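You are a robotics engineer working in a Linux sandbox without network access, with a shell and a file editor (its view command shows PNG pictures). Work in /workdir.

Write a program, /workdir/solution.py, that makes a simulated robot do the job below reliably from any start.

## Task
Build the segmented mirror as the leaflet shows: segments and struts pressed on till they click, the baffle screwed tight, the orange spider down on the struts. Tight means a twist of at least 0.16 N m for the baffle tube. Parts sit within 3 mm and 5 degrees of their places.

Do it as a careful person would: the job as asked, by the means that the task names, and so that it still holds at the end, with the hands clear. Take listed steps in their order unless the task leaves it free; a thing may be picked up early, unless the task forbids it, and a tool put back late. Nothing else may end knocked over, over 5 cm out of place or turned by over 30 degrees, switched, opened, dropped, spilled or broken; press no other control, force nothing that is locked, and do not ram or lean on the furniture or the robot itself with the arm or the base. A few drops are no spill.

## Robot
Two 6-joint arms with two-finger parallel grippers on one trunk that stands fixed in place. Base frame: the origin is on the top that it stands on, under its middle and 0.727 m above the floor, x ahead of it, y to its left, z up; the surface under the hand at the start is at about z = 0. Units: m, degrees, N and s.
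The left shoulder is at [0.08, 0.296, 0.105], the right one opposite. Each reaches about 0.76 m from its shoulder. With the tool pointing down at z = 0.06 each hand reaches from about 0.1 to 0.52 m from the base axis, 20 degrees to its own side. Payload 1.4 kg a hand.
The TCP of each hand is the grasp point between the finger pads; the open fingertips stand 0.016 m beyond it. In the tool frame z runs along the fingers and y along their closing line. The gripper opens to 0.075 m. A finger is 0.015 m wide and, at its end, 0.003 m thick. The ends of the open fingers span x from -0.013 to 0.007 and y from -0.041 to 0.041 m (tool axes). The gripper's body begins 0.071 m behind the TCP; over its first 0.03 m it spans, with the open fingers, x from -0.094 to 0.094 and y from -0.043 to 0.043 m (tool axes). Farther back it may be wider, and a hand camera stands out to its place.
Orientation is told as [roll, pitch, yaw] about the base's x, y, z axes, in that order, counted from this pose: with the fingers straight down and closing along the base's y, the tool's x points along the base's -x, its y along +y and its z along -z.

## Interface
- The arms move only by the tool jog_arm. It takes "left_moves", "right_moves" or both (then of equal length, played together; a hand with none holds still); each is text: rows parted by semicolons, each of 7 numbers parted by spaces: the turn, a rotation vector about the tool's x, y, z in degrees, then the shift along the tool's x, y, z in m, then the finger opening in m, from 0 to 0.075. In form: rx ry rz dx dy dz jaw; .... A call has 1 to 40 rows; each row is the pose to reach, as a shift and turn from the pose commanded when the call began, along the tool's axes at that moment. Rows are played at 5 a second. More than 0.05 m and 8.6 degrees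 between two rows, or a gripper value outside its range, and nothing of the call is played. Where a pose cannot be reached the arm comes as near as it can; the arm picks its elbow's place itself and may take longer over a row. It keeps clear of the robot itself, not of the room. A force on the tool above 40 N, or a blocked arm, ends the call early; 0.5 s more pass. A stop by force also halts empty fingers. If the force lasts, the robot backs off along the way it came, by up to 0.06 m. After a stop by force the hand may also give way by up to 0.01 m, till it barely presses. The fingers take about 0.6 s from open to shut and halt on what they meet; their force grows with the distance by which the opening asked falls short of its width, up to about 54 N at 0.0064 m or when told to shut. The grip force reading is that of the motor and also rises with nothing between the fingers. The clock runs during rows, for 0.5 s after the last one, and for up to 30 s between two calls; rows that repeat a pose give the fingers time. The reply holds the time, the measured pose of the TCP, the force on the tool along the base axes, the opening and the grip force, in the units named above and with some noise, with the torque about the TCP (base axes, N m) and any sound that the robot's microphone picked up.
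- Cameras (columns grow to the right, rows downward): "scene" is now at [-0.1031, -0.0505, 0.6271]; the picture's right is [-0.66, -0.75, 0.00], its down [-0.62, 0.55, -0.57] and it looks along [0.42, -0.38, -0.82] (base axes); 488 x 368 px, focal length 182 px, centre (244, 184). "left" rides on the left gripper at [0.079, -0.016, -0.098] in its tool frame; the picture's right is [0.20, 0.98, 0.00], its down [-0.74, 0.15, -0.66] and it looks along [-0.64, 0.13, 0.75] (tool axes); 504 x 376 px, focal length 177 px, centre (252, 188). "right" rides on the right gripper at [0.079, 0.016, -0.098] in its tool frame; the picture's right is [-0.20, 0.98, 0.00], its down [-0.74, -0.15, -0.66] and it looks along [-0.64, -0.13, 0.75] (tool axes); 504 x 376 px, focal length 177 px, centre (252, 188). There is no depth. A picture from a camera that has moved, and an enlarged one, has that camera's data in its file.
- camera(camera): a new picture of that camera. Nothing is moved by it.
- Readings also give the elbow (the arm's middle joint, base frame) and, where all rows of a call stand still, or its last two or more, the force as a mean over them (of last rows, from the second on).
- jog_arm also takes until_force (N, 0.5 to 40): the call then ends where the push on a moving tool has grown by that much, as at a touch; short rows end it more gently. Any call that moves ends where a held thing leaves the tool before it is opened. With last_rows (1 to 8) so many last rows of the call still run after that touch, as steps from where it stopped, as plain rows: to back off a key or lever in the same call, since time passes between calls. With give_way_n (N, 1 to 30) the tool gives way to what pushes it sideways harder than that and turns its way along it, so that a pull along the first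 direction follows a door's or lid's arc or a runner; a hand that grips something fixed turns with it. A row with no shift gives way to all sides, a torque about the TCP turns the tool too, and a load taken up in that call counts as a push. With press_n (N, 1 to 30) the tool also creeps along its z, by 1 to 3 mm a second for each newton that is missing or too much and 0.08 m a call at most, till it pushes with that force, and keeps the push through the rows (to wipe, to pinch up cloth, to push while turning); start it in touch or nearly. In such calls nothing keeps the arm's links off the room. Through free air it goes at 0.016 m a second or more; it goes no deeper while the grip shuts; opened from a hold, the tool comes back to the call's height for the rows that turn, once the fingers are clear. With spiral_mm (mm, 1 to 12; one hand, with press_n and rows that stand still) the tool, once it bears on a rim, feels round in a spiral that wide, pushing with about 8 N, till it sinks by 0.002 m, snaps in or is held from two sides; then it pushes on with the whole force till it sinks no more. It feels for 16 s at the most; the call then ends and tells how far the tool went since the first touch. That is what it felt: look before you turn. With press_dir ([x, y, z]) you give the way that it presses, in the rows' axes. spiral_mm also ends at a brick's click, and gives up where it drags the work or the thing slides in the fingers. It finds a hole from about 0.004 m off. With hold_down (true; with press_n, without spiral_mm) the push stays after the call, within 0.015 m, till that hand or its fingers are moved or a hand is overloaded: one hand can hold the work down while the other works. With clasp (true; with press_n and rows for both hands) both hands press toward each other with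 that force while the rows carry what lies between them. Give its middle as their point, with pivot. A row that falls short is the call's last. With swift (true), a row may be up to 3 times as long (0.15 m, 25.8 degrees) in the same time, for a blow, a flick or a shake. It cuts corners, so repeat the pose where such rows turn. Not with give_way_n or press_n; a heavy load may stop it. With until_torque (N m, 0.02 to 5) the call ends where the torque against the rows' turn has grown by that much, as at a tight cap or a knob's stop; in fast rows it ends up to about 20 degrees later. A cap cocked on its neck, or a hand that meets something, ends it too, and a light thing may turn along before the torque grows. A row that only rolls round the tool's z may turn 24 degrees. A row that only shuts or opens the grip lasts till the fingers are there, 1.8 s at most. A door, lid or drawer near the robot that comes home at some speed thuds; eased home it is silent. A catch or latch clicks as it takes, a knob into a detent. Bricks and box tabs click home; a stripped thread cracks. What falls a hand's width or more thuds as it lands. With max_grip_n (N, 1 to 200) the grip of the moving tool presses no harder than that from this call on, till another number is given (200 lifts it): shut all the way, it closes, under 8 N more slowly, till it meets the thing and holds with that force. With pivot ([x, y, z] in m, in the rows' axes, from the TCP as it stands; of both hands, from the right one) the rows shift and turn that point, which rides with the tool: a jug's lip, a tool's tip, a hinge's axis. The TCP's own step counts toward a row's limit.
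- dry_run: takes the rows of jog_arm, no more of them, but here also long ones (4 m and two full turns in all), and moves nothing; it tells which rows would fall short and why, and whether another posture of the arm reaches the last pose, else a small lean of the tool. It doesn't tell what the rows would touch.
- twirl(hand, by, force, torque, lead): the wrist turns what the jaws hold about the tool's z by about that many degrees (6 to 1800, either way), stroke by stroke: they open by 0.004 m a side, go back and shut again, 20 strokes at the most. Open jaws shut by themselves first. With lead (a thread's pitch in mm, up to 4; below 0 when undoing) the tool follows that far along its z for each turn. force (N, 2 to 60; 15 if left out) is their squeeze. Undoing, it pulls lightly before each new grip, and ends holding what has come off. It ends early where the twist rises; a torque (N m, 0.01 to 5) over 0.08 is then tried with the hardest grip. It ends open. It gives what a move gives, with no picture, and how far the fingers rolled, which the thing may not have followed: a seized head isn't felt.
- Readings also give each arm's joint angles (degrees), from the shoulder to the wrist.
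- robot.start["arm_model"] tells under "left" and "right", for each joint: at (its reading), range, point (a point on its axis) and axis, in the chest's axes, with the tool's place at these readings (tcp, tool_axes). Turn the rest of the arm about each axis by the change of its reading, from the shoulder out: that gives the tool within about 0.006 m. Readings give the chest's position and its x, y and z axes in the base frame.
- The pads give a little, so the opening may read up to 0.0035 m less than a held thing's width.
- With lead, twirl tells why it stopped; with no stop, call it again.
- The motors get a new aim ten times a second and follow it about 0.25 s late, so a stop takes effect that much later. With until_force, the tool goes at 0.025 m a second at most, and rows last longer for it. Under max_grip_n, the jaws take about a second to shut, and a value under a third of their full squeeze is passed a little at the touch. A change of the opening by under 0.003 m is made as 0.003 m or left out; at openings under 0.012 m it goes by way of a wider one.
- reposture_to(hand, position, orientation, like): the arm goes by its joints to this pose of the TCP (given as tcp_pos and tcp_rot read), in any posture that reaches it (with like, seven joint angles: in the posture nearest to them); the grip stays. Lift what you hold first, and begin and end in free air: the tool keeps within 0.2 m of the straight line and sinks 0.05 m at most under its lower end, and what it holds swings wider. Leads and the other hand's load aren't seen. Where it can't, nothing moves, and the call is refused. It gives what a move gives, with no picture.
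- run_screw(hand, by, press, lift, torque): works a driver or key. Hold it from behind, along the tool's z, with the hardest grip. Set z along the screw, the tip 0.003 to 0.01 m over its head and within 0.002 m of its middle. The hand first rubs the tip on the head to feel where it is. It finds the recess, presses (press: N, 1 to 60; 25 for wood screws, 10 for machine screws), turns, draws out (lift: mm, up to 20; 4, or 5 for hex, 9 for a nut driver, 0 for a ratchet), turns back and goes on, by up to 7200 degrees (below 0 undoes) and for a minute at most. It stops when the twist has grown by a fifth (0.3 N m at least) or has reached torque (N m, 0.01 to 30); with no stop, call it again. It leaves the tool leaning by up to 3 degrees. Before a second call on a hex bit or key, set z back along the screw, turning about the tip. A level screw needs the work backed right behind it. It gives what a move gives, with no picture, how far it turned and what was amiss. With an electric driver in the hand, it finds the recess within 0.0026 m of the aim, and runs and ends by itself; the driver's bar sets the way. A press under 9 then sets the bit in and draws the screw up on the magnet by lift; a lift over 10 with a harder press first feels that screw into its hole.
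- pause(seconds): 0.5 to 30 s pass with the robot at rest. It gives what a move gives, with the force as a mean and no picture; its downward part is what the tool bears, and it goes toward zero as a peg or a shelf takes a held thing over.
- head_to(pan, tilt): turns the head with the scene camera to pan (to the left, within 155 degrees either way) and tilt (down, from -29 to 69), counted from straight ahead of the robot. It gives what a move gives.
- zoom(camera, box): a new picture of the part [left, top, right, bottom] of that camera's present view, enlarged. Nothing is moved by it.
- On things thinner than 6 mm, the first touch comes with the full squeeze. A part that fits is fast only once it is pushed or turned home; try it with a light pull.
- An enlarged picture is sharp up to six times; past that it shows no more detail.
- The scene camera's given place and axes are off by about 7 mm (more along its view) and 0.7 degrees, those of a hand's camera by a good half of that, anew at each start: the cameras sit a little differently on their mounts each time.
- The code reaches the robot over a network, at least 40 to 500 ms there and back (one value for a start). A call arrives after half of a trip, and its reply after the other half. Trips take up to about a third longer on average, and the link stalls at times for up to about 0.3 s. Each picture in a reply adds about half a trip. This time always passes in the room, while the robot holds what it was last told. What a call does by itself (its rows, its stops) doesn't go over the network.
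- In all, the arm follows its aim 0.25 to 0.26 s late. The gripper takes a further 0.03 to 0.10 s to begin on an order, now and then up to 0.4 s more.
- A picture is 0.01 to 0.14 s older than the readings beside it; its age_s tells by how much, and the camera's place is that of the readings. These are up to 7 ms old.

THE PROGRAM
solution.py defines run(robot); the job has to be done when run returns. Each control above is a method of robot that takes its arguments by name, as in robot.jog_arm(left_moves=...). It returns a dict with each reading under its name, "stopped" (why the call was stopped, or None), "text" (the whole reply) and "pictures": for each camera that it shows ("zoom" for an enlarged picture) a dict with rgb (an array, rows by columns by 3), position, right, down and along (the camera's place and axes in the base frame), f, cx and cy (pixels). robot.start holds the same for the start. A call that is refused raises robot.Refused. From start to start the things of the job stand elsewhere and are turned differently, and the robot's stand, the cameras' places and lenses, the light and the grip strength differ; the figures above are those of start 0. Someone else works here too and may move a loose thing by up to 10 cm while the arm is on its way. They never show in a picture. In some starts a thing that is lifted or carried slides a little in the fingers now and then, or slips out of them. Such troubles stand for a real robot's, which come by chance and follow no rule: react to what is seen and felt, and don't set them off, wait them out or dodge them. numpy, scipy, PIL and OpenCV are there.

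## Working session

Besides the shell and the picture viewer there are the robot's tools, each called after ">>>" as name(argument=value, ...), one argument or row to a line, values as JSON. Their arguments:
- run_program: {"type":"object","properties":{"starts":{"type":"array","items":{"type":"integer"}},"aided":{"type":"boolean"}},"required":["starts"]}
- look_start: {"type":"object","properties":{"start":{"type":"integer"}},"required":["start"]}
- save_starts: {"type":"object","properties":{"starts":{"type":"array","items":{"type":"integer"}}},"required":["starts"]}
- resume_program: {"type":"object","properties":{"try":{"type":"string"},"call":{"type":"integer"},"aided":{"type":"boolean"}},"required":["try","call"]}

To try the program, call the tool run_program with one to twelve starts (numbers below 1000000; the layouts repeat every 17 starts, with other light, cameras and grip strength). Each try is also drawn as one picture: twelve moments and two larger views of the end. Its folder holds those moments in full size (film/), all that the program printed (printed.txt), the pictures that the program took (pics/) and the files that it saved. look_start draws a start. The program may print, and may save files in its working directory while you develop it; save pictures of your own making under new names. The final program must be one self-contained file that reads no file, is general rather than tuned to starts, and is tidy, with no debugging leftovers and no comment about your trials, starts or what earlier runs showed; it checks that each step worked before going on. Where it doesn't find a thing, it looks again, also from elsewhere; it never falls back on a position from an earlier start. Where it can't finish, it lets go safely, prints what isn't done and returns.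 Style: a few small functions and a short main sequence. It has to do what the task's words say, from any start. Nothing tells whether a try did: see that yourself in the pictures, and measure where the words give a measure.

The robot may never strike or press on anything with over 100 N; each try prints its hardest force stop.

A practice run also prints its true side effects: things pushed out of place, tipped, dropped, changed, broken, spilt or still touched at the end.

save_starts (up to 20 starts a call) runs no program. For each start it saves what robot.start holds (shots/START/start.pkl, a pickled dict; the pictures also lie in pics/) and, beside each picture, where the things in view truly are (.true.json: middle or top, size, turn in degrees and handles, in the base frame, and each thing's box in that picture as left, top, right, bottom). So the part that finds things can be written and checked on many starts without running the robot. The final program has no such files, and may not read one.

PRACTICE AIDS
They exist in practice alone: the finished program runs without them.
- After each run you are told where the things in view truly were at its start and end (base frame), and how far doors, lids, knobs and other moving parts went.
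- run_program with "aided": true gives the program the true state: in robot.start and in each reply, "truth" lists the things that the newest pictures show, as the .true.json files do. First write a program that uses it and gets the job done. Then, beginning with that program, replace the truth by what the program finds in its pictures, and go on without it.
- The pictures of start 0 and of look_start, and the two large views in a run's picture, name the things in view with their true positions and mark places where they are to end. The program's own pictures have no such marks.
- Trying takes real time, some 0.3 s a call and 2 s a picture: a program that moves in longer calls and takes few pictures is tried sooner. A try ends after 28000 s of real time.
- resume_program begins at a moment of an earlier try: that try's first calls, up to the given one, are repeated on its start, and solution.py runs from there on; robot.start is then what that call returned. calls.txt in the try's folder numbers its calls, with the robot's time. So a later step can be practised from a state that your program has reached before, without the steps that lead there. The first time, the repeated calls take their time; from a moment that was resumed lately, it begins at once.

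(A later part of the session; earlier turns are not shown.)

View /workdir/runs/047_start122/film.png

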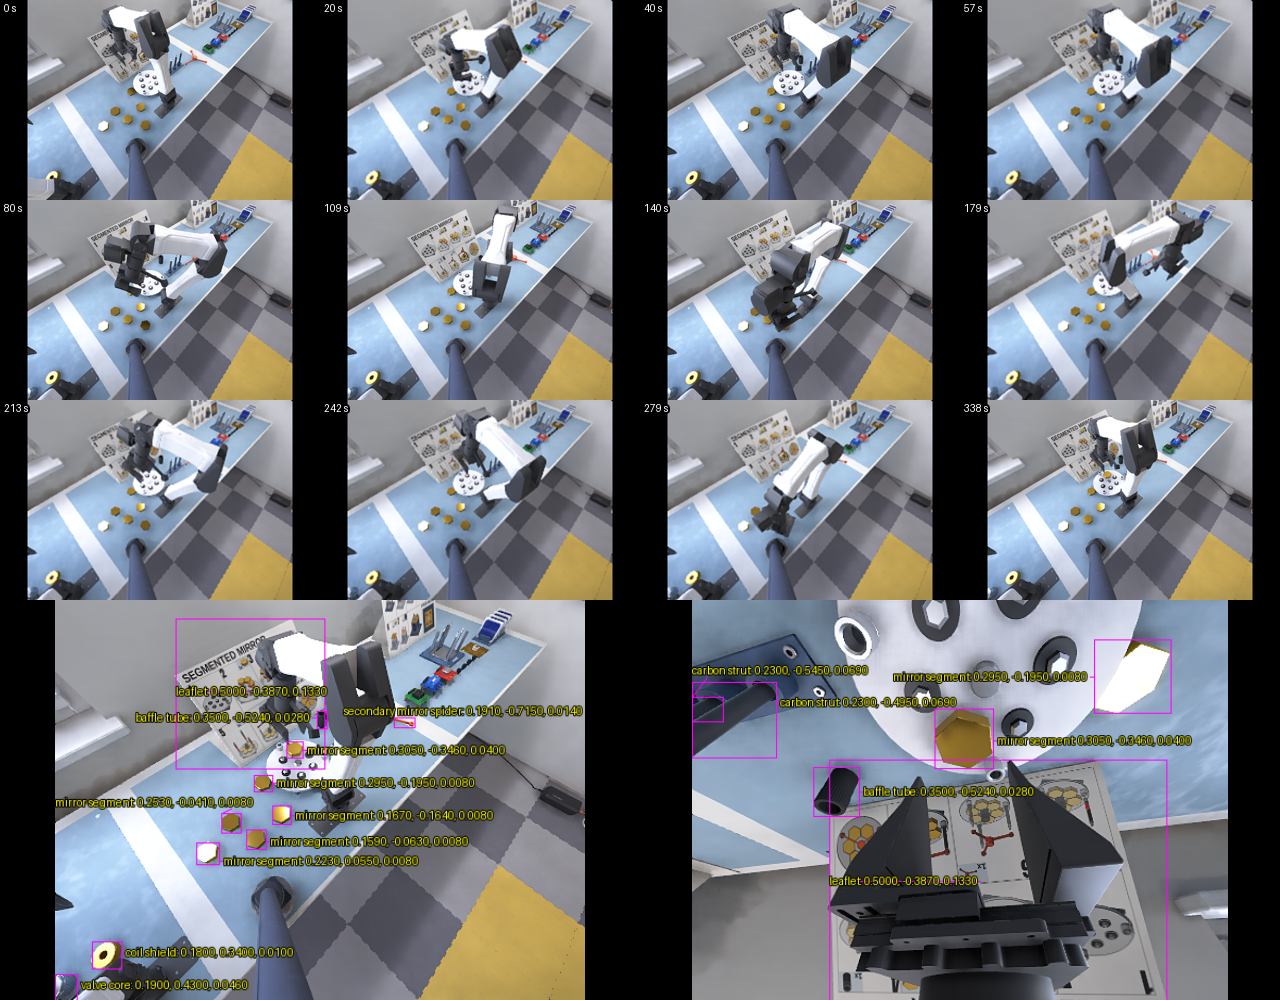

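```bash
cd /workdir; wc -l dev/*.py; cat dev/f_find.py
```

```text
   138 dev/a_geom.py
   129 dev/b_parts.py
    73 dev/ba.py
     5 dev/build.py
   207 dev/c_vision.py
    26 dev/cal0.py
   254 dev/d_arm.py
    17 dev/dbg.py
    64 dev/e_plan.py
    10 dev/emu.py
    46 dev/exp_base.py
   308 dev/f_find.py
    69 dev/fingerba.py
   454 dev/g_job.py
    40 dev/geo.py
    19 dev/h_run.py
    33 dev/kin.py
     8 dev/tr.py
    30 dev/vis0.py
    81 dev/z_log.py
  2011 total
from e_plan import *  #dev


# ---------------------------------------------------------------- finding things

def pinpoint(view, guess, kind, depth, solids=None):
    """Fit a thing that stands upright, starting from a rough guess whose height is good to a depth."""
    solids, twist = solids or kind.solids, 8 * (kind.turns != ROUND)
    T = slide([view], turned(guess, *range(-twist, twist + 1, 2)), solids, grid(0.02, 0.0025)).pose
    T = fit([view], T, solids, (0.01, 0.01, depth, 0.005, 0.005, 0.1), 0.005).pose
    return fit([view], T, solids, (0.003, 0.003, depth / 2, 0.005, 0.005, 0.05), 0.002)


def likeness(view, T, solids):
    """How well a thing's colours match at a pose; little, if most of it cannot be seen there."""
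    shown = len(outline(view, T, solids)[0])
    whole = len(outline(view.unhidden(), T, solids)[0])
    return slide([view], [T], solids, grid(0, 1), 0.002).share * min(1, shown / max(0.6 * whole, 12))


def search(look, kind, centre, radius, wanted=1, allowed=lambda T: True):
    """Up to so many things of a kind round a centre: spotted in a whole picture, proved in a close one."""
    whole, found = look(), []
    places = spots(whole, kind.colour, kind.height, kind.size, centre, radius)
    guesses = [upright(place + UP * PLATE_TOP * (kind is BACKPLATE)) for place in places]
    yaws = np.arange(0, 360 / kind.turns, kind.yaw_step)
    rough = [slide([whole], turned(T, *yaws), kind.solids, grid(0.8 * kind.size, 0.004), 0.004)
             for T in list(filter(allowed, guesses))[:wanted + 11]]
    for match in sorted(rough, key=lambda m: -m.share)[:wanted + 2]:
        T = match.pose
        if match.share > 0.2 and len(found) < wanted and allowed(T) and all(apart(T, F) > 0.04 for F in found):
            view = look(box_round(T, kind.solids, 0.03))
            refine = lambda guess: pinpoint(view, guess, kind, 0.008 if kind is BACKPLATE else 0.0003)
            best = refine(T)
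            best = max([best] + [refine(best.pose @ rival) for rival in kind.rivals], key=strength)
            print("   ", kind.name, round(match.share, 2), fmt(best.pose), round(best.share, 2), best.count, round(likeness(view, best.pose, kind.solids), 2))  #dbg
            if best.share + likeness(view, best.pose, kind.solids) > 1.1:
                found.append(best.pose)
    return found


def resting(attitude, part):
    """A part's pose as it rests in this attitude with its middle over the origin."""
    T = attitude @ pose(-UP * part.length / 2)
    return raised(T, -min(apply(T, solid.corners)[:, 2].min() for solid in part.solids))


def fallen_poses(part, lean):
    """The ways that a part may lie on the origin, leaning by so many degrees."""
    spins = np.arange(0, 360 / part.turns, max(part.yaw_step, 8)) if lean < 60 else [0]
    headings = range(0, 360, 10 if len(spins) == 1 else 40) if lean else [0]
    return np.array([resting(spun, part) for heading in headings
                     for spun in turned(upright((0, 0, 0), heading * DEG) @ pose(turn=(0, lean * DEG, 0)), *spins)])


def squared(T):
    """The pose made quite upright, if it stands nearly so on the bench."""
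    return upright(T[:3, 3], yaw_of(T)) if tilt_of(T) < 7 * DEG and T[2, 3] < 0.009 else T


def wrong_way_round(view, T, part):
    """Whether the fine detail that marks one end of a part shows at its other end."""
    fine = ndimage.gaussian_gradient_magnitude(np.log(view.rgb.sum(2) + 30), 1.0)

    def detail(place, points):
        points = apply(place, points)
        pixels = view.pixels(points)
        sunk = view.depth(points) - view.first_hit(pixels, [(place, part.solids), *view.bodies])[1]
        shown = view.inside(pixels, 3) & (sunk < 0.003)
        return np.median(sample(fine, pixels[shown])) + 1e-4 if shown.sum() > 5 else np.nan

    if not part.mark:
        return False
    marked, plain, least = part.mark
    right, wrong = (detail(place, marked) / detail(place, plain) for place in (T, T @ end_for_end(part.length)))
    print("    ends", right, wrong)  #dbg
    return wrong > least or right < least / 2.3


def fit_fallen(views, guess, part, doubt=1.0):
    """Fit a part that may lie anyhow."""
    middle = pose(UP * part.length / 2)
    spread = doubt * np.array([0.005] * 3 + [0.15, 0.15, 1e-4 if part.turns == ROUND else 0.15])
    found = fit(views, guess @ middle, placed(inv(middle), part.solids), spread, 0.006 * doubt)
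    return Fit(found.pose @ inv(middle), found.share, found.count)


def find_leaflet(views, plate):
    """The backplate's pose with its x axis toward the leaflet, and the leaflet's pose."""
    options = []
    for frame, across in itertools.product(turned(plate, 0, 120, 240), np.arange(-0.16, 0.17, 0.08)):
        guesses = turned(frame @ pose((0.225, across, -PLATE_TOP)), *range(-102, -77, 4))
        options.append((slide(views, guesses, PAGE, grid(0.048, 0.008), 0.008), frame))
    match, frame = max(options, key=lambda option: strength(option[0]))
    print("    leaflet", fmt(inv(frame) @ match.pose), match.share, match.count, sorted(round(strength(o[0])) for o in options)[-6:])  #dbg
    if match.share < 0.15:
        raise Trouble("the leaflet was not found")
    return frame, fit(views, match.pose, PAGE, (0.01, 0.01, 0.001, 0.002, 0.002, 0.05), 0.008).pose


@dataclass(eq=False)
class Thing:
    kind: Kind
    pose: np.ndarray
    views: tuple = ()   # that show how it lies, if it has fallen
    unseen: bool = False


class Bench:
    """What stands where, as the working arm has it, and the looking that keeps this up to date."""

    def __init__(self, robot):
        self.robot, self.arms = robot, [Arm(robot, side) for side in ("left", "right")]
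        self.scene, self.skew = robot.start["pictures"]["scene"], np.eye(4)
        self.fixed = [(np.eye(4), MAST)] + [(pose(arm.chain.base), ARM_FOOT) for arm in self.arms]
        self.arm = self.plate = self.rack = self.held = self.grip = None
        self.built, self.loose, self.stands, self.tried = list(PLATE), [], [], []

    def bodies(self, without=()):
        """All that may hide something or be run into, but for the working arm."""
        bodies = self.fixed + [(np.eye(4), arm.solids()) for arm in self.arms if arm is not self.arm]
        bodies += [(T, solids) for T, solids in ((self.plate, self.built), (self.rack, RACK)) if T is not None]
        return [body for body in bodies + [(thing.pose, thing.kind.solids) for thing in self.loose]
                if not any(body[0] is T for T in without)]

    def obstacles(self, without=(), level=0.0):
        """The same with the bench's top, which counts as high as a strut until the rack is found."""
        top = block((-1, 1), (-1, 1), (-0.1, 0.135 if self.rack is None else level))
        return self.bodies(without) + [(np.eye(4), [top]), (self.plate, WALL), (pose(self.arm.chain.base), SHOULDER)]

    def from_above(self, points=None):
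        picture = photograph(self.robot, "scene", View(self.scene, self.skew @ told_camera(self.scene)), points)
        if points is None:
            self.scene = picture
        own = [(np.eye(4), self.arm.solids())] if self.arm else []
        return View(picture, self.skew @ told_camera(picture), self.bodies() + own)

    def from_hand(self, points=None, without=()):
        return self.arm.look(points, self.bodies(without))

    def go(self, goal, load=(), room=-0.002):
        """Bring the tool to a pose by a clear way."""
        posture, ok = self.arm.reaches(goal)
        balls = np.vstack([hand_balls(self.arm.jaw, self.arm.mount[:3, 3]), *load])
        if not ok[0] or clearance(self.arm, posture, balls, self.obstacles())[0] < room:
            raise Trouble("a pose is out of reach")
        if not self.arm.follow(route(self.arm, posture[0], balls, self.obstacles())):
            raise Trouble("the arm was stopped on its way")

    def find_backplate(self):
        """Draw both arms in, find the backplate and choose the arm that stands nearest to it."""
        for arm in self.arms:
            draw_in(arm)
        pan = self.robot.start["head pan, tilt"][0]
        for turn in (0, 45, -45, 90, -90):
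            if turn:
                self.robot.head_to(pan=float(np.clip(pan + turn, -150, 150)), tilt=55)
            for self.plate in search(self.from_above, BACKPLATE, (0.25, 0), 0.6):
                self.skew = pose(UP * (PLATE_TOP - self.plate[2, 3]))
                self.plate = upright(apply(self.skew, self.plate[:3, 3]), yaw_of(self.plate))
                self.arm = min(self.arms, key=lambda arm: apart(pose(arm.chain.base), self.plate))
                return
        raise Trouble("the backplate was not found")

    def calibrate(self):
        """Learn the arm's errors from views of the backplate, and find the leaflet in the same views."""
        arm, first, views = self.arm, self.plate, []
        heading = bearing(self.plate[:3, 3] - arm.chain.base)
        for back, height, yaw, tilt in ((0.01, 0.16, 0, 15), (0.01, 0.085, 0, 0), (0, 0.08, 75, 0),
                                        (0, 0.08, -75, 0), (0, 0.1, 0, 28), (0.01, 0.165, 0, 15)):
            tip = self.plate[:3, 3] * (1, 1, 0) - polar(back, heading, -height)
            arm.follow(arm.reaches(grasp_pose(tip, heading + yaw * DEG, tilt * DEG))[0])
            if len(views) == 1:
                arm.find_fingers()
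            views.append((arm.look(), arm.read_q))
            if len(views) > 1:
                self.sight_backplate(views[-1][0], first=not arm.sightings)
        for view, read_q in views:
            view.camera = arm.camera(read_q)
            view.bodies = [(arm.tool_at(read_q), hand_solids(OPEN)), (self.plate, PLATE)]
        first = upright(first[:3, 3], yaw_of(self.plate) - wrapped(yaw_of(self.plate) - yaw_of(first), 60 * DEG))
        self.skew = self.plate @ inv(first) @ self.skew
        self.plate, leaflet = find_leaflet([view for view, _ in views[1:]] + [self.from_above()], self.plate)
        self.fixed.append((leaflet, TENT))

    def sight_backplate(self, view, first):
        """Fit the backplate in a view of the hand camera and put the arm's errors right by it."""
        starts = itertools.product((0, 60), (-0.012, 0, 0.012)) if first else [(0, 0)]
        guesses = [raised(T, rise) for turn, rise in starts for T in turned(self.plate, *range(turn - 6, turn + 7, 3))]
        rough, spread = slide([view], guesses, PLATE, grid(0.036 if first else 0.021, 0.003)), [0.01] * 3 + [0.05] * 3
        seen = max((fit([view], fit([view], T, PLATE, spread, 0.006).pose, PLATE, spread, 0.002)
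                    for T in turned(rough.pose, 0, 60)[:1 + first]), key=strength)
        print("    plate", fmt(seen.pose), round(rough.share, 2), round(seen.share, 2), seen.count)  #dbg
        if seen.share > 0.7:
            self.arm.sightings.append((self.arm.read_q, inv(view.camera) @ seen.pose))
            self.plate = self.arm.calibrate(seen.pose)

    def holds(self, T, room):
        """Whether a known body comes as near as this to a point."""
        return any(solid.gap(apply(inv(place), T[:3, 3])) < room for place, solids in self.bodies() for solid in solids)

    def free_for(self, T, room=0.012):
        """Whether a thing that is not yet known could stand here."""
        local = apply(inv(self.plate), T[:3, 3])
        return -0.32 < local[0] < 0.36 and norm(local[:2]) > 0.098 + room and not self.holds(raised(T, 0.01), room)

    def look_for(self, kind, wanted, look):
        """Search one view for more things of a kind, and note them."""
        for T in search(look, kind, self.plate[:2, 3], 0.58, wanted, self.free_for) if wanted > 0 else []:
            self.stands.append(T[:3, 3].copy())
            if kind is FULL_RACK:
                self.rack = T
                self.loose += [Thing(STRUT, T @ cup) for cup in CUPS]
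            else:
                self.loose.append(Thing(kind, T))

    def missing(self, kind, count):
        return int(self.rack is None) if kind is FULL_RACK else count - sum(t.kind is kind for t in self.loose)

    def views_of(self, point):
        """Pictures of a point's surroundings from the hand camera, from three sides."""
        heading, views = bearing(point - self.arm.chain.base), []
        for turn in (60, 0, -60):
            for tilt, distance in itertools.product((10, 30, -15, 45, 60), (0.14, 0.1, 0.19)):
                try:
                    self.go(backed(grasp_pose(point, heading + turn * DEG, tilt * DEG), distance), room=0.015)
                except Trouble:
                    continue
                views.append(self.from_hand())
                break
        return views

    def suspects(self, views, part, centre, radius):
        """Patches of a part's colour that no known thing accounts for."""
        places = []
        for view in views:
            found = spots(view, part.colour, 0.012, part.size, centre, radius)
            hits = view.first_hit(view.pixels(found + 0.012 * UP), view.bodies)[0]
            for place in [p for p, hit in zip(found, hits) if not hit or hit.colour not in (part.colour, None)][:4]:
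                if all(norm(place - other) > max(0.02, part.length / 3) for other in places):
                    places.append(place)
        return places

    def find_fallen(self, part, views, places):
        """The best fit of a part that lies anyhow near one of these places, on the bench or on the backplate."""
        rough, top = [], 0.16 if part is SPIDER else 0.052
        for place, lean in itertools.product(places, part.leans):
            heights = np.arange(0, top if apart(pose(place), self.plate) < 0.16 else 0.01, 0.008)
            shifts = (grid(max(0.024, 0.4 * part.length), 0.004) + UP * heights[:, None, None]).reshape(-1, 3)
            rough.append(slide(views, pose(place) @ fallen_poses(part, lean), part.solids, shifts, 0.004))
        fits = [fit_fallen(views, fit_fallen(views, match.pose @ rival, part).pose, part, 0.4)
                for match in sorted(rough, key=strength)[-6:] for rival in [np.eye(4), *part.rivals]]
        for f in sorted(fits, key=strength): print("    fallen", fmt(f.pose @ pose(UP * part.length / 2)), round(f.share, 2), f.count, self.may_lie(part, f.pose), [round(likeness(v, f.pose, part.solids), 2) for v in views])  #dbg
        fits = [found for found in fits if found.share > 0.65 and self.may_lie(part, found.pose)]
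        return max(fits, key=strength, default=None)

    def may_lie(self, part, T):
        """Whether a part could lie thus: outside of all known bodies, and on the bench or on the backplate."""
        middle = T @ pose(UP * part.length / 2)
        lowest = min(apply(T, solid.corners)[:, 2].min() for solid in part.solids)
        return not self.holds(middle, -0.001) and (abs(lowest) < 0.02 or apart(middle, self.plate) < 0.11)

    def seek(self, part, last_seen):
        """Find a part that has been dropped or moved: close by at first, then wherever the scene camera hints."""
        for point in itertools.chain([apply(last_seen, UP * part.length / 2) * (1, 1, 0)], self.hints(part)):
            views = self.views_of(point + 0.015 * UP)
            SEEKS.append((part.name, point, [v.index for v in views], truth(self.robot, ""), [t.pose for t in self.loose]))  #dbg
            checkpoint(self, f"seek{len(SEEKS)}", views)  #dbg
            found = views and self.find_fallen(part, views, [point] + self.suspects(views, part, point, 0.16))
            if found:
                if part.mark and found.pose[:3, 2] @ last_seen[:3, 2] < -0.5:
                    found.pose = found.pose @ end_for_end(part.length)
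                self.loose.append(Thing(part, squared(found.pose), tuple(views)))
                return

    def hints(self, part):
        """Places where the scene camera sees something like a stray part, the likeliest first."""
        view = self.from_above()
        places = [p for p in self.suspects([view], part, self.plate[:2, 3], 0.55) if self.free_for(pose(p), 0)]
        guesses = [T for lean in part.leans for T in fallen_poses(part, lean)]
        shifts = grid(max(0.024, 0.4 * part.length), 0.004)
        matches = [slide([view], pose(place) @ guesses, part.solids, shifts, 0.004) for place in places]
        for match in sorted(matches, key=strength, reverse=True)[:3]:
            yield apply(match.pose, UP * part.length / 2) * (1, 1, 0)

    def step_back(self, swing):
        """Draw the hand in and up, swung by so many degrees from the backplate; tell whether it got there."""
        heading = bearing(self.plate[:3, 3] - self.arm.chain.base) + swing * DEG
        for radius in (0.18, 0.25):
            try:
                self.go(grasp_pose(self.arm.chain.base + polar(radius, heading, 0.175), heading, 20 * DEG), room=0.015)
            except Trouble:
                continue
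            return True
        return False

    def survey(self, needs):
        """Look round with both cameras, from one place after another, until these things are known."""
        for swing in (None, 45, -45, 90, -90, 20, -20, 0):
            if swing is not None and not self.step_back(swing):
                continue
            for look in (self.from_above, self.from_hand):
                whole = look()
                for kind, count in needs.items():
                    whole.bodies = self.bodies() + whole.bodies
                    self.look_for(kind, self.missing(kind, count), lambda p=None: whole if p is None else look(p))
                if all(self.missing(*need) <= 0 for need in needs.items()):
                    return
```

```bash
cd /workdir; cat dev/a_geom.py dev/b_parts.py dev/c_vision.py
```

```text
"""Builds the segmented mirror with the arm that stands nearest to its backplate.

Every part is found in pictures by fitting its outline, is measured again in the fingers,
and is then set on its place as the hand camera sees it. Lengths are in metres.
"""
import copy
import itertools
import re
from dataclasses import dataclass

import cv2
import numpy as np
from scipy import ndimage
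from scipy.optimize import least_squares
from scipy.spatial import ConvexHull
from scipy.spatial.transform import Rotation

DEG = np.pi / 180
UP = np.array([0.0, 0.0, 1.0])
inv = np.linalg.inv
norm = np.linalg.norm


# ---------------------------------------------------------------- poses

def pose(shift=(0, 0, 0), turn=(0, 0, 0)):
    """A 4x4 pose from a shift and a rotation vector."""
    T = np.eye(4)
    T[:3, :3] = cv2.Rodrigues(np.array(turn, float))[0]
    T[:3, 3] = shift
    return T


def upright(place, yaw=0.0):
    return pose(place, (0, 0, yaw))


def turned(T, *degrees):
    """A pose turned about its own z by each of these angles."""
    return [T @ upright((0, 0, 0), angle * DEG) for angle in degrees]


def grid(span, step, axes=((1, 0, 0), (0, 1, 0))):
    """Shifts that fill a square."""
    marks = np.arange(-span, span + 1e-9, step)
    return np.array(list(itertools.product(marks, marks))) @ axes


def raised(T, height):
    return pose((0, 0, height)) @ T


def backed(tool, distance):
    return tool @ pose(-UP * distance)


def turn_of(T):
    return Rotation.from_matrix(T[..., :3, :3]).as_rotvec()


def yaw_of(T):
    return np.arctan2(T[1, 0], T[0, 0])


def tilt_of(T):
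    return np.arccos(np.clip(T[2, 2], -1, 1))


def bearing(v):
    return np.arctan2(v[1], v[0])


def polar(radius, angle, z=0.0):
    return np.array([radius * np.cos(angle), radius * np.sin(angle), z])


def wrapped(angle, period=2 * np.pi):
    return (angle + period / 2) % period - period / 2


def apply(T, points):
    return np.asarray(points) @ T[:3, :3].T + T[:3, 3]


def apart(A, B):
    """The level distance between two poses."""
    return norm(A[:2, 3] - B[:2, 3])


# ---------------------------------------------------------------- shapes

class Solid:
    """A convex piece of a thing. Its colour tells how its outline shows; None only hides."""

    def __init__(self, corners, colour=None):
        self.corners, self.colour = np.array(corners, float), colour
        self.planes = np.unique(ConvexHull(self.corners).equations.round(7), axis=0)
        self.middle = self.corners.mean(0)
        self.radius = norm(self.corners - self.middle, axis=1).max()

    def gap(self, points):
        """How far points lie outside, at the least."""
        return (points @ self.planes[:, :3].T + self.planes[:, 3]).max(-1)

    def depth(self, origin, rays):
        """How far along each ray the solid begins; infinite where it is missed."""
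        slope = rays @ self.planes[:, :3].T
        reach = -(self.planes[:, :3] @ origin + self.planes[:, 3]) / (slope + 1e-12)
        enter = np.where(slope < 0, reach, 0).max(1)
        return np.where(enter < np.where(slope >= 0, reach, np.inf).min(1), enter, np.inf)


def lathe(profile, colour=None, at=(0, 0, 0), sides=24, phase=0.0):
    """A solid round a vertical axis, from (radius, height) pairs."""
    angles = phase + np.arange(sides) * 2 * np.pi / sides
    return Solid([polar(r, a, z) + at for r, z in profile for a in angles], colour)


def rod(radius, bottom, top, colour=None, **more):
    return lathe([(radius, bottom), (radius, top)], colour, **more)


def block(xs, ys, zs, colour=None, yaw=0.0):
    return Solid(apply(upright((0, 0, 0), yaw), list(itertools.product(xs, ys, zs))), colour)


def box_round(T, solids, margin):
    """The corners of a box round a thing."""
    corners = np.vstack([solid.corners for solid in solids])
    return apply(T, list(itertools.product(*zip(corners.min(0) - margin, corners.max(0) + margin))))


def placed(T, solids):
    return [Solid(apply(T, solid.corners), solid.colour) for solid in solids]


def row_of_balls(a, b, radius, count):
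    return [(*p, radius) for p in np.linspace(a, b, count)]
from a_geom import *  #dev


# ---------------------------------------------------------------- the kit

# The backplate's x axis points to the socket that is nearest to the leaflet.
PLATE_TOP = 0.029
PEGS = [upright(polar(0.052, a * DEG, 0.003), a * DEG) for a in range(-90, 270, 60)]
SOCKETS = [upright(polar(0.090, a * DEG, 0.001)) for a in (0, 120, 240)]
PLATE = [rod(0.1049, -0.0089, -0.0011, "white", sides=48), rod(0.011, 0, 0.012)]
for spot in (peg[:3, 3] * (1, 1, 0) for peg in PEGS):
    PLATE += [rod(0.01495, -0.0003, 0.003, "dark", at=spot), rod(0.008, 0, 0.011, at=spot, sides=6)]
for spot in (socket[:3, 3] * (1, 1, 0) for socket in SOCKETS):
    PLATE += [rod(0.010, 0, 0.0178, at=spot), rod(0.0062, 0.0179, 0.018, "dark", at=spot)]

HEXAGON = [lathe([(0.0283, 0), (0.02872, 0.0004), (0.02872, 0.0157), (0.0284, 0.016)], "gold", sides=6, phase=30 * DEG)]
TUBE = [lathe([(0.017, 0), (0.0174, 0.032), (0.0174, 0.055), (0.0164, 0.056)], "dark")]
STICK = [rod(0.0058, 0, 0.018), rod(0.0058, 0.018, 0.108, "dark"), rod(0.0058, 0.108, 0.1145, "white"),
         rod(0.0033, 0.1145, 0.128, sides=12)]
STAR = [lathe([(0.016, 0), (0.016, 0.025), (0.0142, 0.027)], "orange")]
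for arm_angle in (0, 120 * DEG, 240 * DEG):
    STAR += [block((0.012, 0.083), (-0.0019, 0.0019), (0, 0.0085), "orange", arm_angle),
             rod(0.0091, 0, 0.0082, "orange", at=polar(0.09, arm_angle))]

CUPS = [pose((x, 0, 0.005)) for x in (-0.05, 0, 0.05)]
RACK = [block((-0.084, 0.084), (-0.0235, 0.0235), (0, 0.005), "blue")]
RACK += [rod(0.0119, 0, 0.024, "blue", at=cup[:3, 3]) for cup in CUPS]


def printed(across, up, colour):
    """A patch of the leaflet's face, from its edges along and up the face."""
    face = pose((0, -0.0965, 0), (63 * DEG, 0, 0))
    layers = (0, 0.001) if colour == "card" else (0.001, 0.002)
    return Solid(apply(face, list(itertools.product(across, up, layers))), colour)


TENT = [Solid([(x, y, z) for x in (-0.21, 0.21) for y, z in ((-0.0965, 0), (0.0965, 0), (0.039, 0.266))])]
PAGE = [printed((-0.21, 0.21), (0, 0.297), "card"), printed((-0.197, 0.088), (0.272, 0.291), "dark")]
PAGE += [printed((x - 0.026, x + 0.026), (y - 0.016, y + 0.016), "gold") for x, y in (
    (-0.038, 0.208), (0.050, 0.200), (0.149, 0.189), (-0.151, 0.042), (-0.048, 0.042), (0.052, 0.056))]
PAGE += [printed((0.125, 0.177), (0.032, 0.084), "gold")]


@dataclass(eq=False)
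class Kind:
    """A kind of thing, with what it takes to find it."""
    name: str
    solids: list
    turns: int          # how many of its turns about its upright axis look alike
    colour: str         # from afar it is a patch of this colour,
    height: float       # at this height
    size: float         # and of about this radius
    yaw_step: float     # in degrees, when it is searched for
    rivals: list        # turns or shifts of it that look nearly alike


@dataclass(eq=False)
class Grip:
    """A way to hold a part, in the part's axes, with angles in degrees."""
    tip: np.ndarray     # where the fingertips go
    width: float
    headings: tuple     # of the hand, to be repeated in each turn of the part that looks alike
    tilts: tuple        # of the hand, the best first
    depth: float = 0.0  # how far the fingertips reach past their point


@dataclass(eq=False)
class Part(Kind):
    """A kind of part, with what it takes to grip it and to put it on."""
    balls: list
    length: float
    leans: tuple        # in degrees, how it may lie after a fall
    grips: list         # the first one puts it on; the others only bring it to a better spot
    standoff: float     # how far back from a grip the hand is well clear of it
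    lead: float         # how far above its place it first meets what it goes on
    mark: tuple = ()    # tells its ends apart: points on fine detail, plain points, and their least contrast


def circles(radii, heights):
    return [polar(r, a * DEG, z) for r in radii for z in heights for a in range(0, 360, 7)]


def end_for_end(length):
    return pose(UP * length, (np.pi, 0, 0))


ROUND = 24
STEEPEST = 66   # with a hand that leans more, a part can only be laid on its side
BACKPLATE = Kind("backplate", PLATE, 3, "white", PLATE_TOP, 0.08, 5, [upright((0, 0, 0), 60 * DEG)])
FULL_RACK = Kind("strut rack", RACK + [solid for cup in CUPS for solid in placed(cup, STICK)],
                 2, "dark", 0.03, 0.04, 6, [pose((x, 0, 0)) for x in (-0.05, 0.05)])
SEGMENT = Part("mirror segment", HEXAGON, 6, "gold", 0.012, 0.025, 15, [],
               balls=[(*polar(0.02, a * DEG, 0.008), 0.01) for a in range(30, 390, 60)],
               length=0.016, leans=(0, 20, 40, 90), standoff=0.065, lead=0.008,
               grips=[Grip(UP * 0.0055, 0.05, (30,), (10, 0, 20, 28, -10)),
                      Grip(UP * 0.0055, 0.05, (30,), (-20, -30, 37, -40, 45)),
                      Grip(polar(0.011, 30 * DEG, 0.0055), 0.05, (30, 210), (-40, -45, 45, 52)),
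                      Grip(UP * 0.0105, 0.05, (30,), (-130, 140, 170, 180, -165))],
               mark=(circles((0.006, 0.0075, 0.009), [0.001]), circles((0.014, 0.017, 0.02), [0.001]), 5))
BAFFLE = Part("baffle tube", TUBE, ROUND, "dark", 0.03, 0.02, 360, [],
              balls=row_of_balls((0, 0, 0.015), (0, 0, 0.04), 0.02, 3),
              length=0.056, leans=(0, 90), standoff=0.045, lead=0.012,
              grips=[Grip(UP * 0.036, 0.035, (0,), (0, 10)),
                     Grip(UP * 0.036, 0.035, (0,), (20, -20, 35, -35, 45)),
                     Grip(UP * 0.036, 0.035, (0,), (55, 60, 90, -90), 0.006),
                     Grip(UP * 0.02, 0.035, (0,), (135, -135), 0.004)],
              mark=(circles([0.0162], (0.038, 0.043, 0.048)), circles([0.0162], (0.008, 0.013, 0.018)), 1.5))
STRUT = Part("strut", STICK, ROUND, "dark", 0.006, 0.01, 360, [end_for_end(0.128)],
             balls=row_of_balls((0, 0, 0.006), (0, 0, 0.122), 0.007, 12),
             length=0.128, leans=(0, 60, 75, 90, 105, 120), standoff=0.085, lead=0.018,
             grips=[Grip(UP * 0.07, 0.012, (0,), (20, 30, 10, 35, 40, 0, 55)),
                    Grip(UP * 0.07, 0.012, (0,), (-20, 65, 90, -90), 0.002),
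                    Grip(UP * 0.095, 0.012, (0,), (60, 90, -90, -68), 0.002),
                    Grip(UP * 0.035, 0.012, (0,), (120, 90, -90, -112), 0.002)],
             mark=(circles([0.0055], (0.006, 0.009)), circles([0.0065], (0.12, 0.123)), 1.2))
SPIDER = Part("spider", STAR, 3, "orange", 0.02, 0.02, 4, [],
              balls=[ball for socket in SOCKETS
                     for ball in row_of_balls(UP * 0.008, socket[:3, 3] + UP * 0.004, 0.01, 7)],
              length=0.027, leans=(0, 20), standoff=0.05, lead=0.014,
              grips=[Grip(UP * 0.013, 0.032, range(0, 120, 15), (20, 10, 30, 40, 0)),
                     Grip(UP * 0.013, 0.032, range(0, 120, 15), (-20,)),
                     Grip(polar(0.09, 0, -0.0005), 0.018, range(130, 231, 10), (30, 38, 45))])


# The work place: the wall in the backplate's axes, the robot's mast in its own.
WALL = [block((0.42, 0.6), (-1, 1), (-0.1, 1))]
MAST = [rod(0.055, 0, 0.04), Solid([polar(0.048, a) + at for a in range(7) for at in ((0, 0, 0), (-0.12, 0, 0.5))])]
ARM_FOOT = [rod(0.05, 0, 0.09), block((-0.04, 0.04), (-0.105, 0.105), (0, 0.006))]
SHOULDER = [lathe([(0.055, 0), (0.07, 0.08), (0.07, 0.135), (0.04, 0.165)], sides=12)]
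from a_geom import *  #dev


# ---------------------------------------------------------------- fitting shapes to pictures

class View:
    """A picture with its camera's pose, and the bodies (pose, solids) that may hide things."""

    def __init__(self, picture, camera, bodies=()):
        self.rgb = np.asarray(picture["rgb"], np.float32)
        self.f, self.centre = picture["f"], np.array([picture["cx"], picture["cy"]]) - 0.5
        self.camera, self.bodies = camera, list(bodies)
        red, green, blue = self.channels = cv2.split(cv2.GaussianBlur(self.rgb, (0, 0), 0.7))
        self.cues = {"dark": -np.maximum(np.maximum(red, green), blue) / 128,
                     "white": red / 128, "blue": -red / 128,
                     "gold": 0.5 * np.tanh(4 * (red - blue) / (red + blue + 60)),
                     "glare": np.maximum(np.minimum(red, green) - 225, 0) / 50,
                     "orange": 3 * (red - np.maximum(green, blue)) / (red + green + 60)}
        self.cues["card"] = self.cues["gold"]

    def unhidden(self):
        bare = copy.copy(self)
        bare.bodies = []
        return bare

    def pixels(self, points):
        local = (np.asarray(points) - self.camera[:3, 3]) @ self.camera[:3, :3]
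        return self.f * local[..., :2] / np.maximum(local[..., 2:], 1e-3) + self.centre

    def depth(self, points):
        return (points - self.camera[:3, 3]) @ self.camera[:3, 2]

    def rays(self, pixels):
        flat = (pixels - self.centre) / self.f
        return np.c_[flat, np.ones(len(flat))] @ self.camera[:3, :3].T

    def inside(self, pixels, margin=0):
        size = np.array(self.rgb.shape[1::-1]) - 1
        return ((pixels >= margin) & (pixels <= size - margin)).all(-1)

    def first_hit(self, pixels, bodies):
        """For each pixel the nearest solid of these bodies (or None), and its depth."""
        rays = self.rays(pixels)
        hit, depth = np.full(len(rays), None), np.full(len(rays), np.inf)
        for T, solids in bodies:
            origin, local = apply(inv(T), self.camera[:3, 3]), rays @ T[:3, :3]
            for solid in solids:
                d = solid.depth(origin, local)
                hit[d < depth], depth = solid, np.minimum(depth, d)
        return hit, depth


def told_camera(picture):
    T = np.eye(4)
    axes = np.array([picture["right"], picture["down"], picture["along"]]).T
    T[:3, :3], T[:3, 3] = Rotation.from_matrix(axes).as_matrix(), picture["position"]
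    return T


def photograph(robot, camera, whole, points=None):
    """A new picture, enlarged as far as these points stay in it. whole is the camera's full view."""
    size = np.array(whole.rgb.shape[1::-1])
    pixels = np.clip([(0, 0), size] if points is None else whole.pixels(points), 0, size)
    half = size / 2 * max((np.ptp(pixels, axis=0) / size).max(), 1 / 6)
    if half[0] > 0.42 * size[0]:
        return robot.camera(camera=camera)["pictures"][camera]
    middle = np.clip((pixels.min(0) + pixels.max(0)) / 2, half, size - half)
    box = [int(round(edge)) for edge in (*(middle - half), *(middle + half))]
    return robot.zoom(camera=camera, box=box)["pictures"]["zoom"]


def silhouette(view, T, solid, spacing):
    """Evenly spaced points of a solid's outline, with their outward directions in the picture."""
    world = apply(T, solid.corners)
    if view.depth(world).min() < 0.005:
        return np.zeros((0, 3)), np.zeros((0, 2))
    flat = view.pixels(world)
    loop = cv2.convexHull(flat.astype(np.float32), returnPoints=False)[:, 0]
    loop = np.r_[loop, loop[0]]
    sides = np.diff(flat[loop], axis=0)
    run = np.r_[0, np.cumsum(norm(sides, axis=1) + 1e-9)]
    marks = np.linspace(0, run[-1], int(np.clip(run[-1] / spacing, 12, 200)), endpoint=False)
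    side = np.searchsorted(run, marks, "right") - 1
    share = ((marks - run[side]) / np.diff(run)[side])[:, None]
    points = solid.corners[loop[side]] * (1 - share) + solid.corners[loop[side + 1]] * share
    return points, sides[side][:, ::-1] * (1, -1) / np.diff(run)[side, None]


def outline(view, T, solids, spacing=3, margin=2.0):
    """The part of a thing's outline that should show: points, outward directions, colours."""
    pieces = [(s, *silhouette(view, T, s, spacing)) for s in solids if s.colour]
    owner = np.concatenate([np.full(len(p), s) for s, p, _ in pieces])
    points, out = np.vstack([p[1] for p in pieces]), np.vstack([p[2] for p in pieces])
    world = apply(T, points)
    keep = view.inside(view.pixels(world), 3)
    owner, points, out, world = owner[keep], points[keep], out[keep], world[keep]
    pixels, bodies = view.pixels(world), [(T, solids), *view.bodies]
    within, _ = view.first_hit(pixels - out * min(margin, 1.0), bodies)
    beyond, depth = view.first_hit(pixels + out * margin, bodies)
    colour = np.array([s.colour for s in owner], object)
    behind = np.array([s.colour if s else "" for s in beyond], object)
    keep = (within == owner) & (depth > view.depth(world) - 0.006) & (behind != colour)
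    return points[keep], out[keep], colour[keep]


def sample(image, pixels):
    return ndimage.map_coordinates(image, [pixels[..., 1], pixels[..., 0]], order=1, mode="nearest")


def drops(view, colours, inner, outer):
    """How much more of its colour each outline point has at its inner pixels than at its outer ones."""
    drop = np.zeros(inner.shape[:-1])
    for colour in set(colours):
        own = colours == colour
        across = lambda cue: sample(view.cues[cue], inner[own]) - sample(view.cues[cue], outer[own])
        drop[own] = across(colour) + (np.maximum(across("glare"), 0) if colour == "gold" else 0)
    return drop


def edges(view, pixels, out, colours, reach):
    """How far out from each pixel its colour ends, and whether such an edge is there."""
    steps = np.arange(-reach - 2.5, reach + 2.6, 0.5)
    across = pixels[:, None] + steps[:, None] * out[:, None]
    drop, steps = drops(view, colours, across[:, :-4], across[:, 4:]), steps[2:-2]
    rows = np.arange(len(drop))[:, None]
    best = (drop * (1 - 0.4 * (steps / (reach + 0.5)) ** 2))[:, 3:-3].argmax(1)[:, None] + 3
    found = (drop[rows, best] > np.maximum(drop[rows, best + (-1, 1)] - 0.01, 0.06)).all(1)
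    rgb = np.stack([sample(channel, across) for channel in view.channels], -1)
    change = norm(rgb[:, :-4] - rgb[:, 4:], axis=2)
    best += change[rows, best + np.arange(-2, 3)].argmax(1)[:, None] - 2
    a, b, c = change[rows, best + (-1, 0, 1)].T
    return steps[best[:, 0]] + 0.5 * np.clip(0.5 * (c - a) / np.maximum(2 * b - a - c, 1e-6), -0.5, 0.5), found


@dataclass
class Fit:
    pose: np.ndarray
    share: float    # of the outline that should show, the part that lies on an edge
    count: float    # outline points that lie on an edge


def strength(found):
    return found.share * max(found.count, 0)


def fit(views, guess, solids, spread, reach=0.004):
    """Move a thing from a guess until its outline lies on the edges in the views.

    spread tells how far it may be off, in its own axes: three shifts, then three turns.
    """
    x, spread = np.zeros(6), np.array(spread, float)
    moved = lambda y: guess @ pose(y[:3] * spread[:3], y[3:] * spread[3:])
    for narrowing in (1, 0.7, 0.45, 0.25, 0.1, 0):
        slopes, gaps, scales, expected = [], [], [], 0
        for view in views:
            T = moved(x)
            span = max(2.0, narrowing * reach * view.f / norm(T[:3, 3] - view.camera[:3, 3]))
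            points, out, colours = outline(view, T, solids)
            pixels = view.pixels(apply(T, points))
            gap, found = edges(view, pixels, out, colours, span)
            nudged = [view.pixels(apply(moved(x + 0.01 * e), points)) for e in np.eye(6)]
            slopes.append(((np.array(nudged) - pixels) * out).sum(2).T[found] / 0.01)
            gaps.append(gap[found])
            scales.append(np.full(found.sum(), span / 2))
            expected += len(points)
        slope, gap, scale = np.vstack(slopes), np.concatenate(gaps), np.concatenate(scales)
        step = np.zeros(6)
        for _ in range(6):
            weight = 1.5 / (1 + ((gap - slope @ step) / scale) ** 2)
            step = np.linalg.solve(slope.T * weight @ slope + np.eye(6), slope.T * weight @ gap - x)
        x += step
    count = int((abs(gap - slope @ step) < 1.2).sum())
    return Fit(moved(x), count / max(expected, 1), count)


def votes(view, T, solids, shifts, band):
    """For each shift of a thing, how many points of its outline part its colour from another; and of how many."""
    band = max(1.5, band * view.f / norm(T[:3, 3] - view.camera[:3, 3]))
    points, out, colours = outline(view, T, solids, spacing=max(3, band))
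    pixels = view.pixels(apply(T, points)[:, None] + shifts)
    drop = drops(view, colours, pixels - band * out[:, None], pixels + band * out[:, None])
    return (np.tanh(drop / 0.3) * view.inside(pixels)).sum(0), len(points)


def slide(views, guesses, solids, shifts, band=0.003):
    """The guess, with one of the shifts, at which a thing's colours match best."""
    best = Fit(guesses[0], 0, 0)
    for T in guesses:
        count, expected = map(sum, zip(*(votes(view, T, solids, shifts, band) for view in views)))
        match = Fit(pose(shifts[count.argmax()]) @ T, count.max() / max(expected, 1), count.max())
        best = max(best, match, key=strength)
    return best


def spots(view, colour, height, size, centre, radius):
    """Places round a centre where a patch of this colour and size stands out, the plainest first."""
    pitch = 0.004
    axis = np.arange(-radius, radius, pitch)
    plane = np.stack(np.broadcast_arrays(centre[0] + axis[:, None], centre[1] + axis, height), -1)
    pixels = view.pixels(plane)
    top = sample(view.cues[colour], pixels)
    contrast = ndimage.gaussian_filter(top, 0.5 * size / pitch) - ndimage.gaussian_filter(top, size / pitch)
    peaks = (contrast == ndimage.maximum_filter(contrast, int(2 * size / pitch))) & (contrast > 0.02)
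    peaks &= view.inside(pixels) & (np.hypot(axis[:, None], axis) < radius)
    places = plane[peaks][np.argsort(-contrast[peaks])]
    in_front = view.first_hit(view.pixels(places), view.bodies)[1]
    return places[in_front > view.depth(places)] * (1, 1, 0)
```

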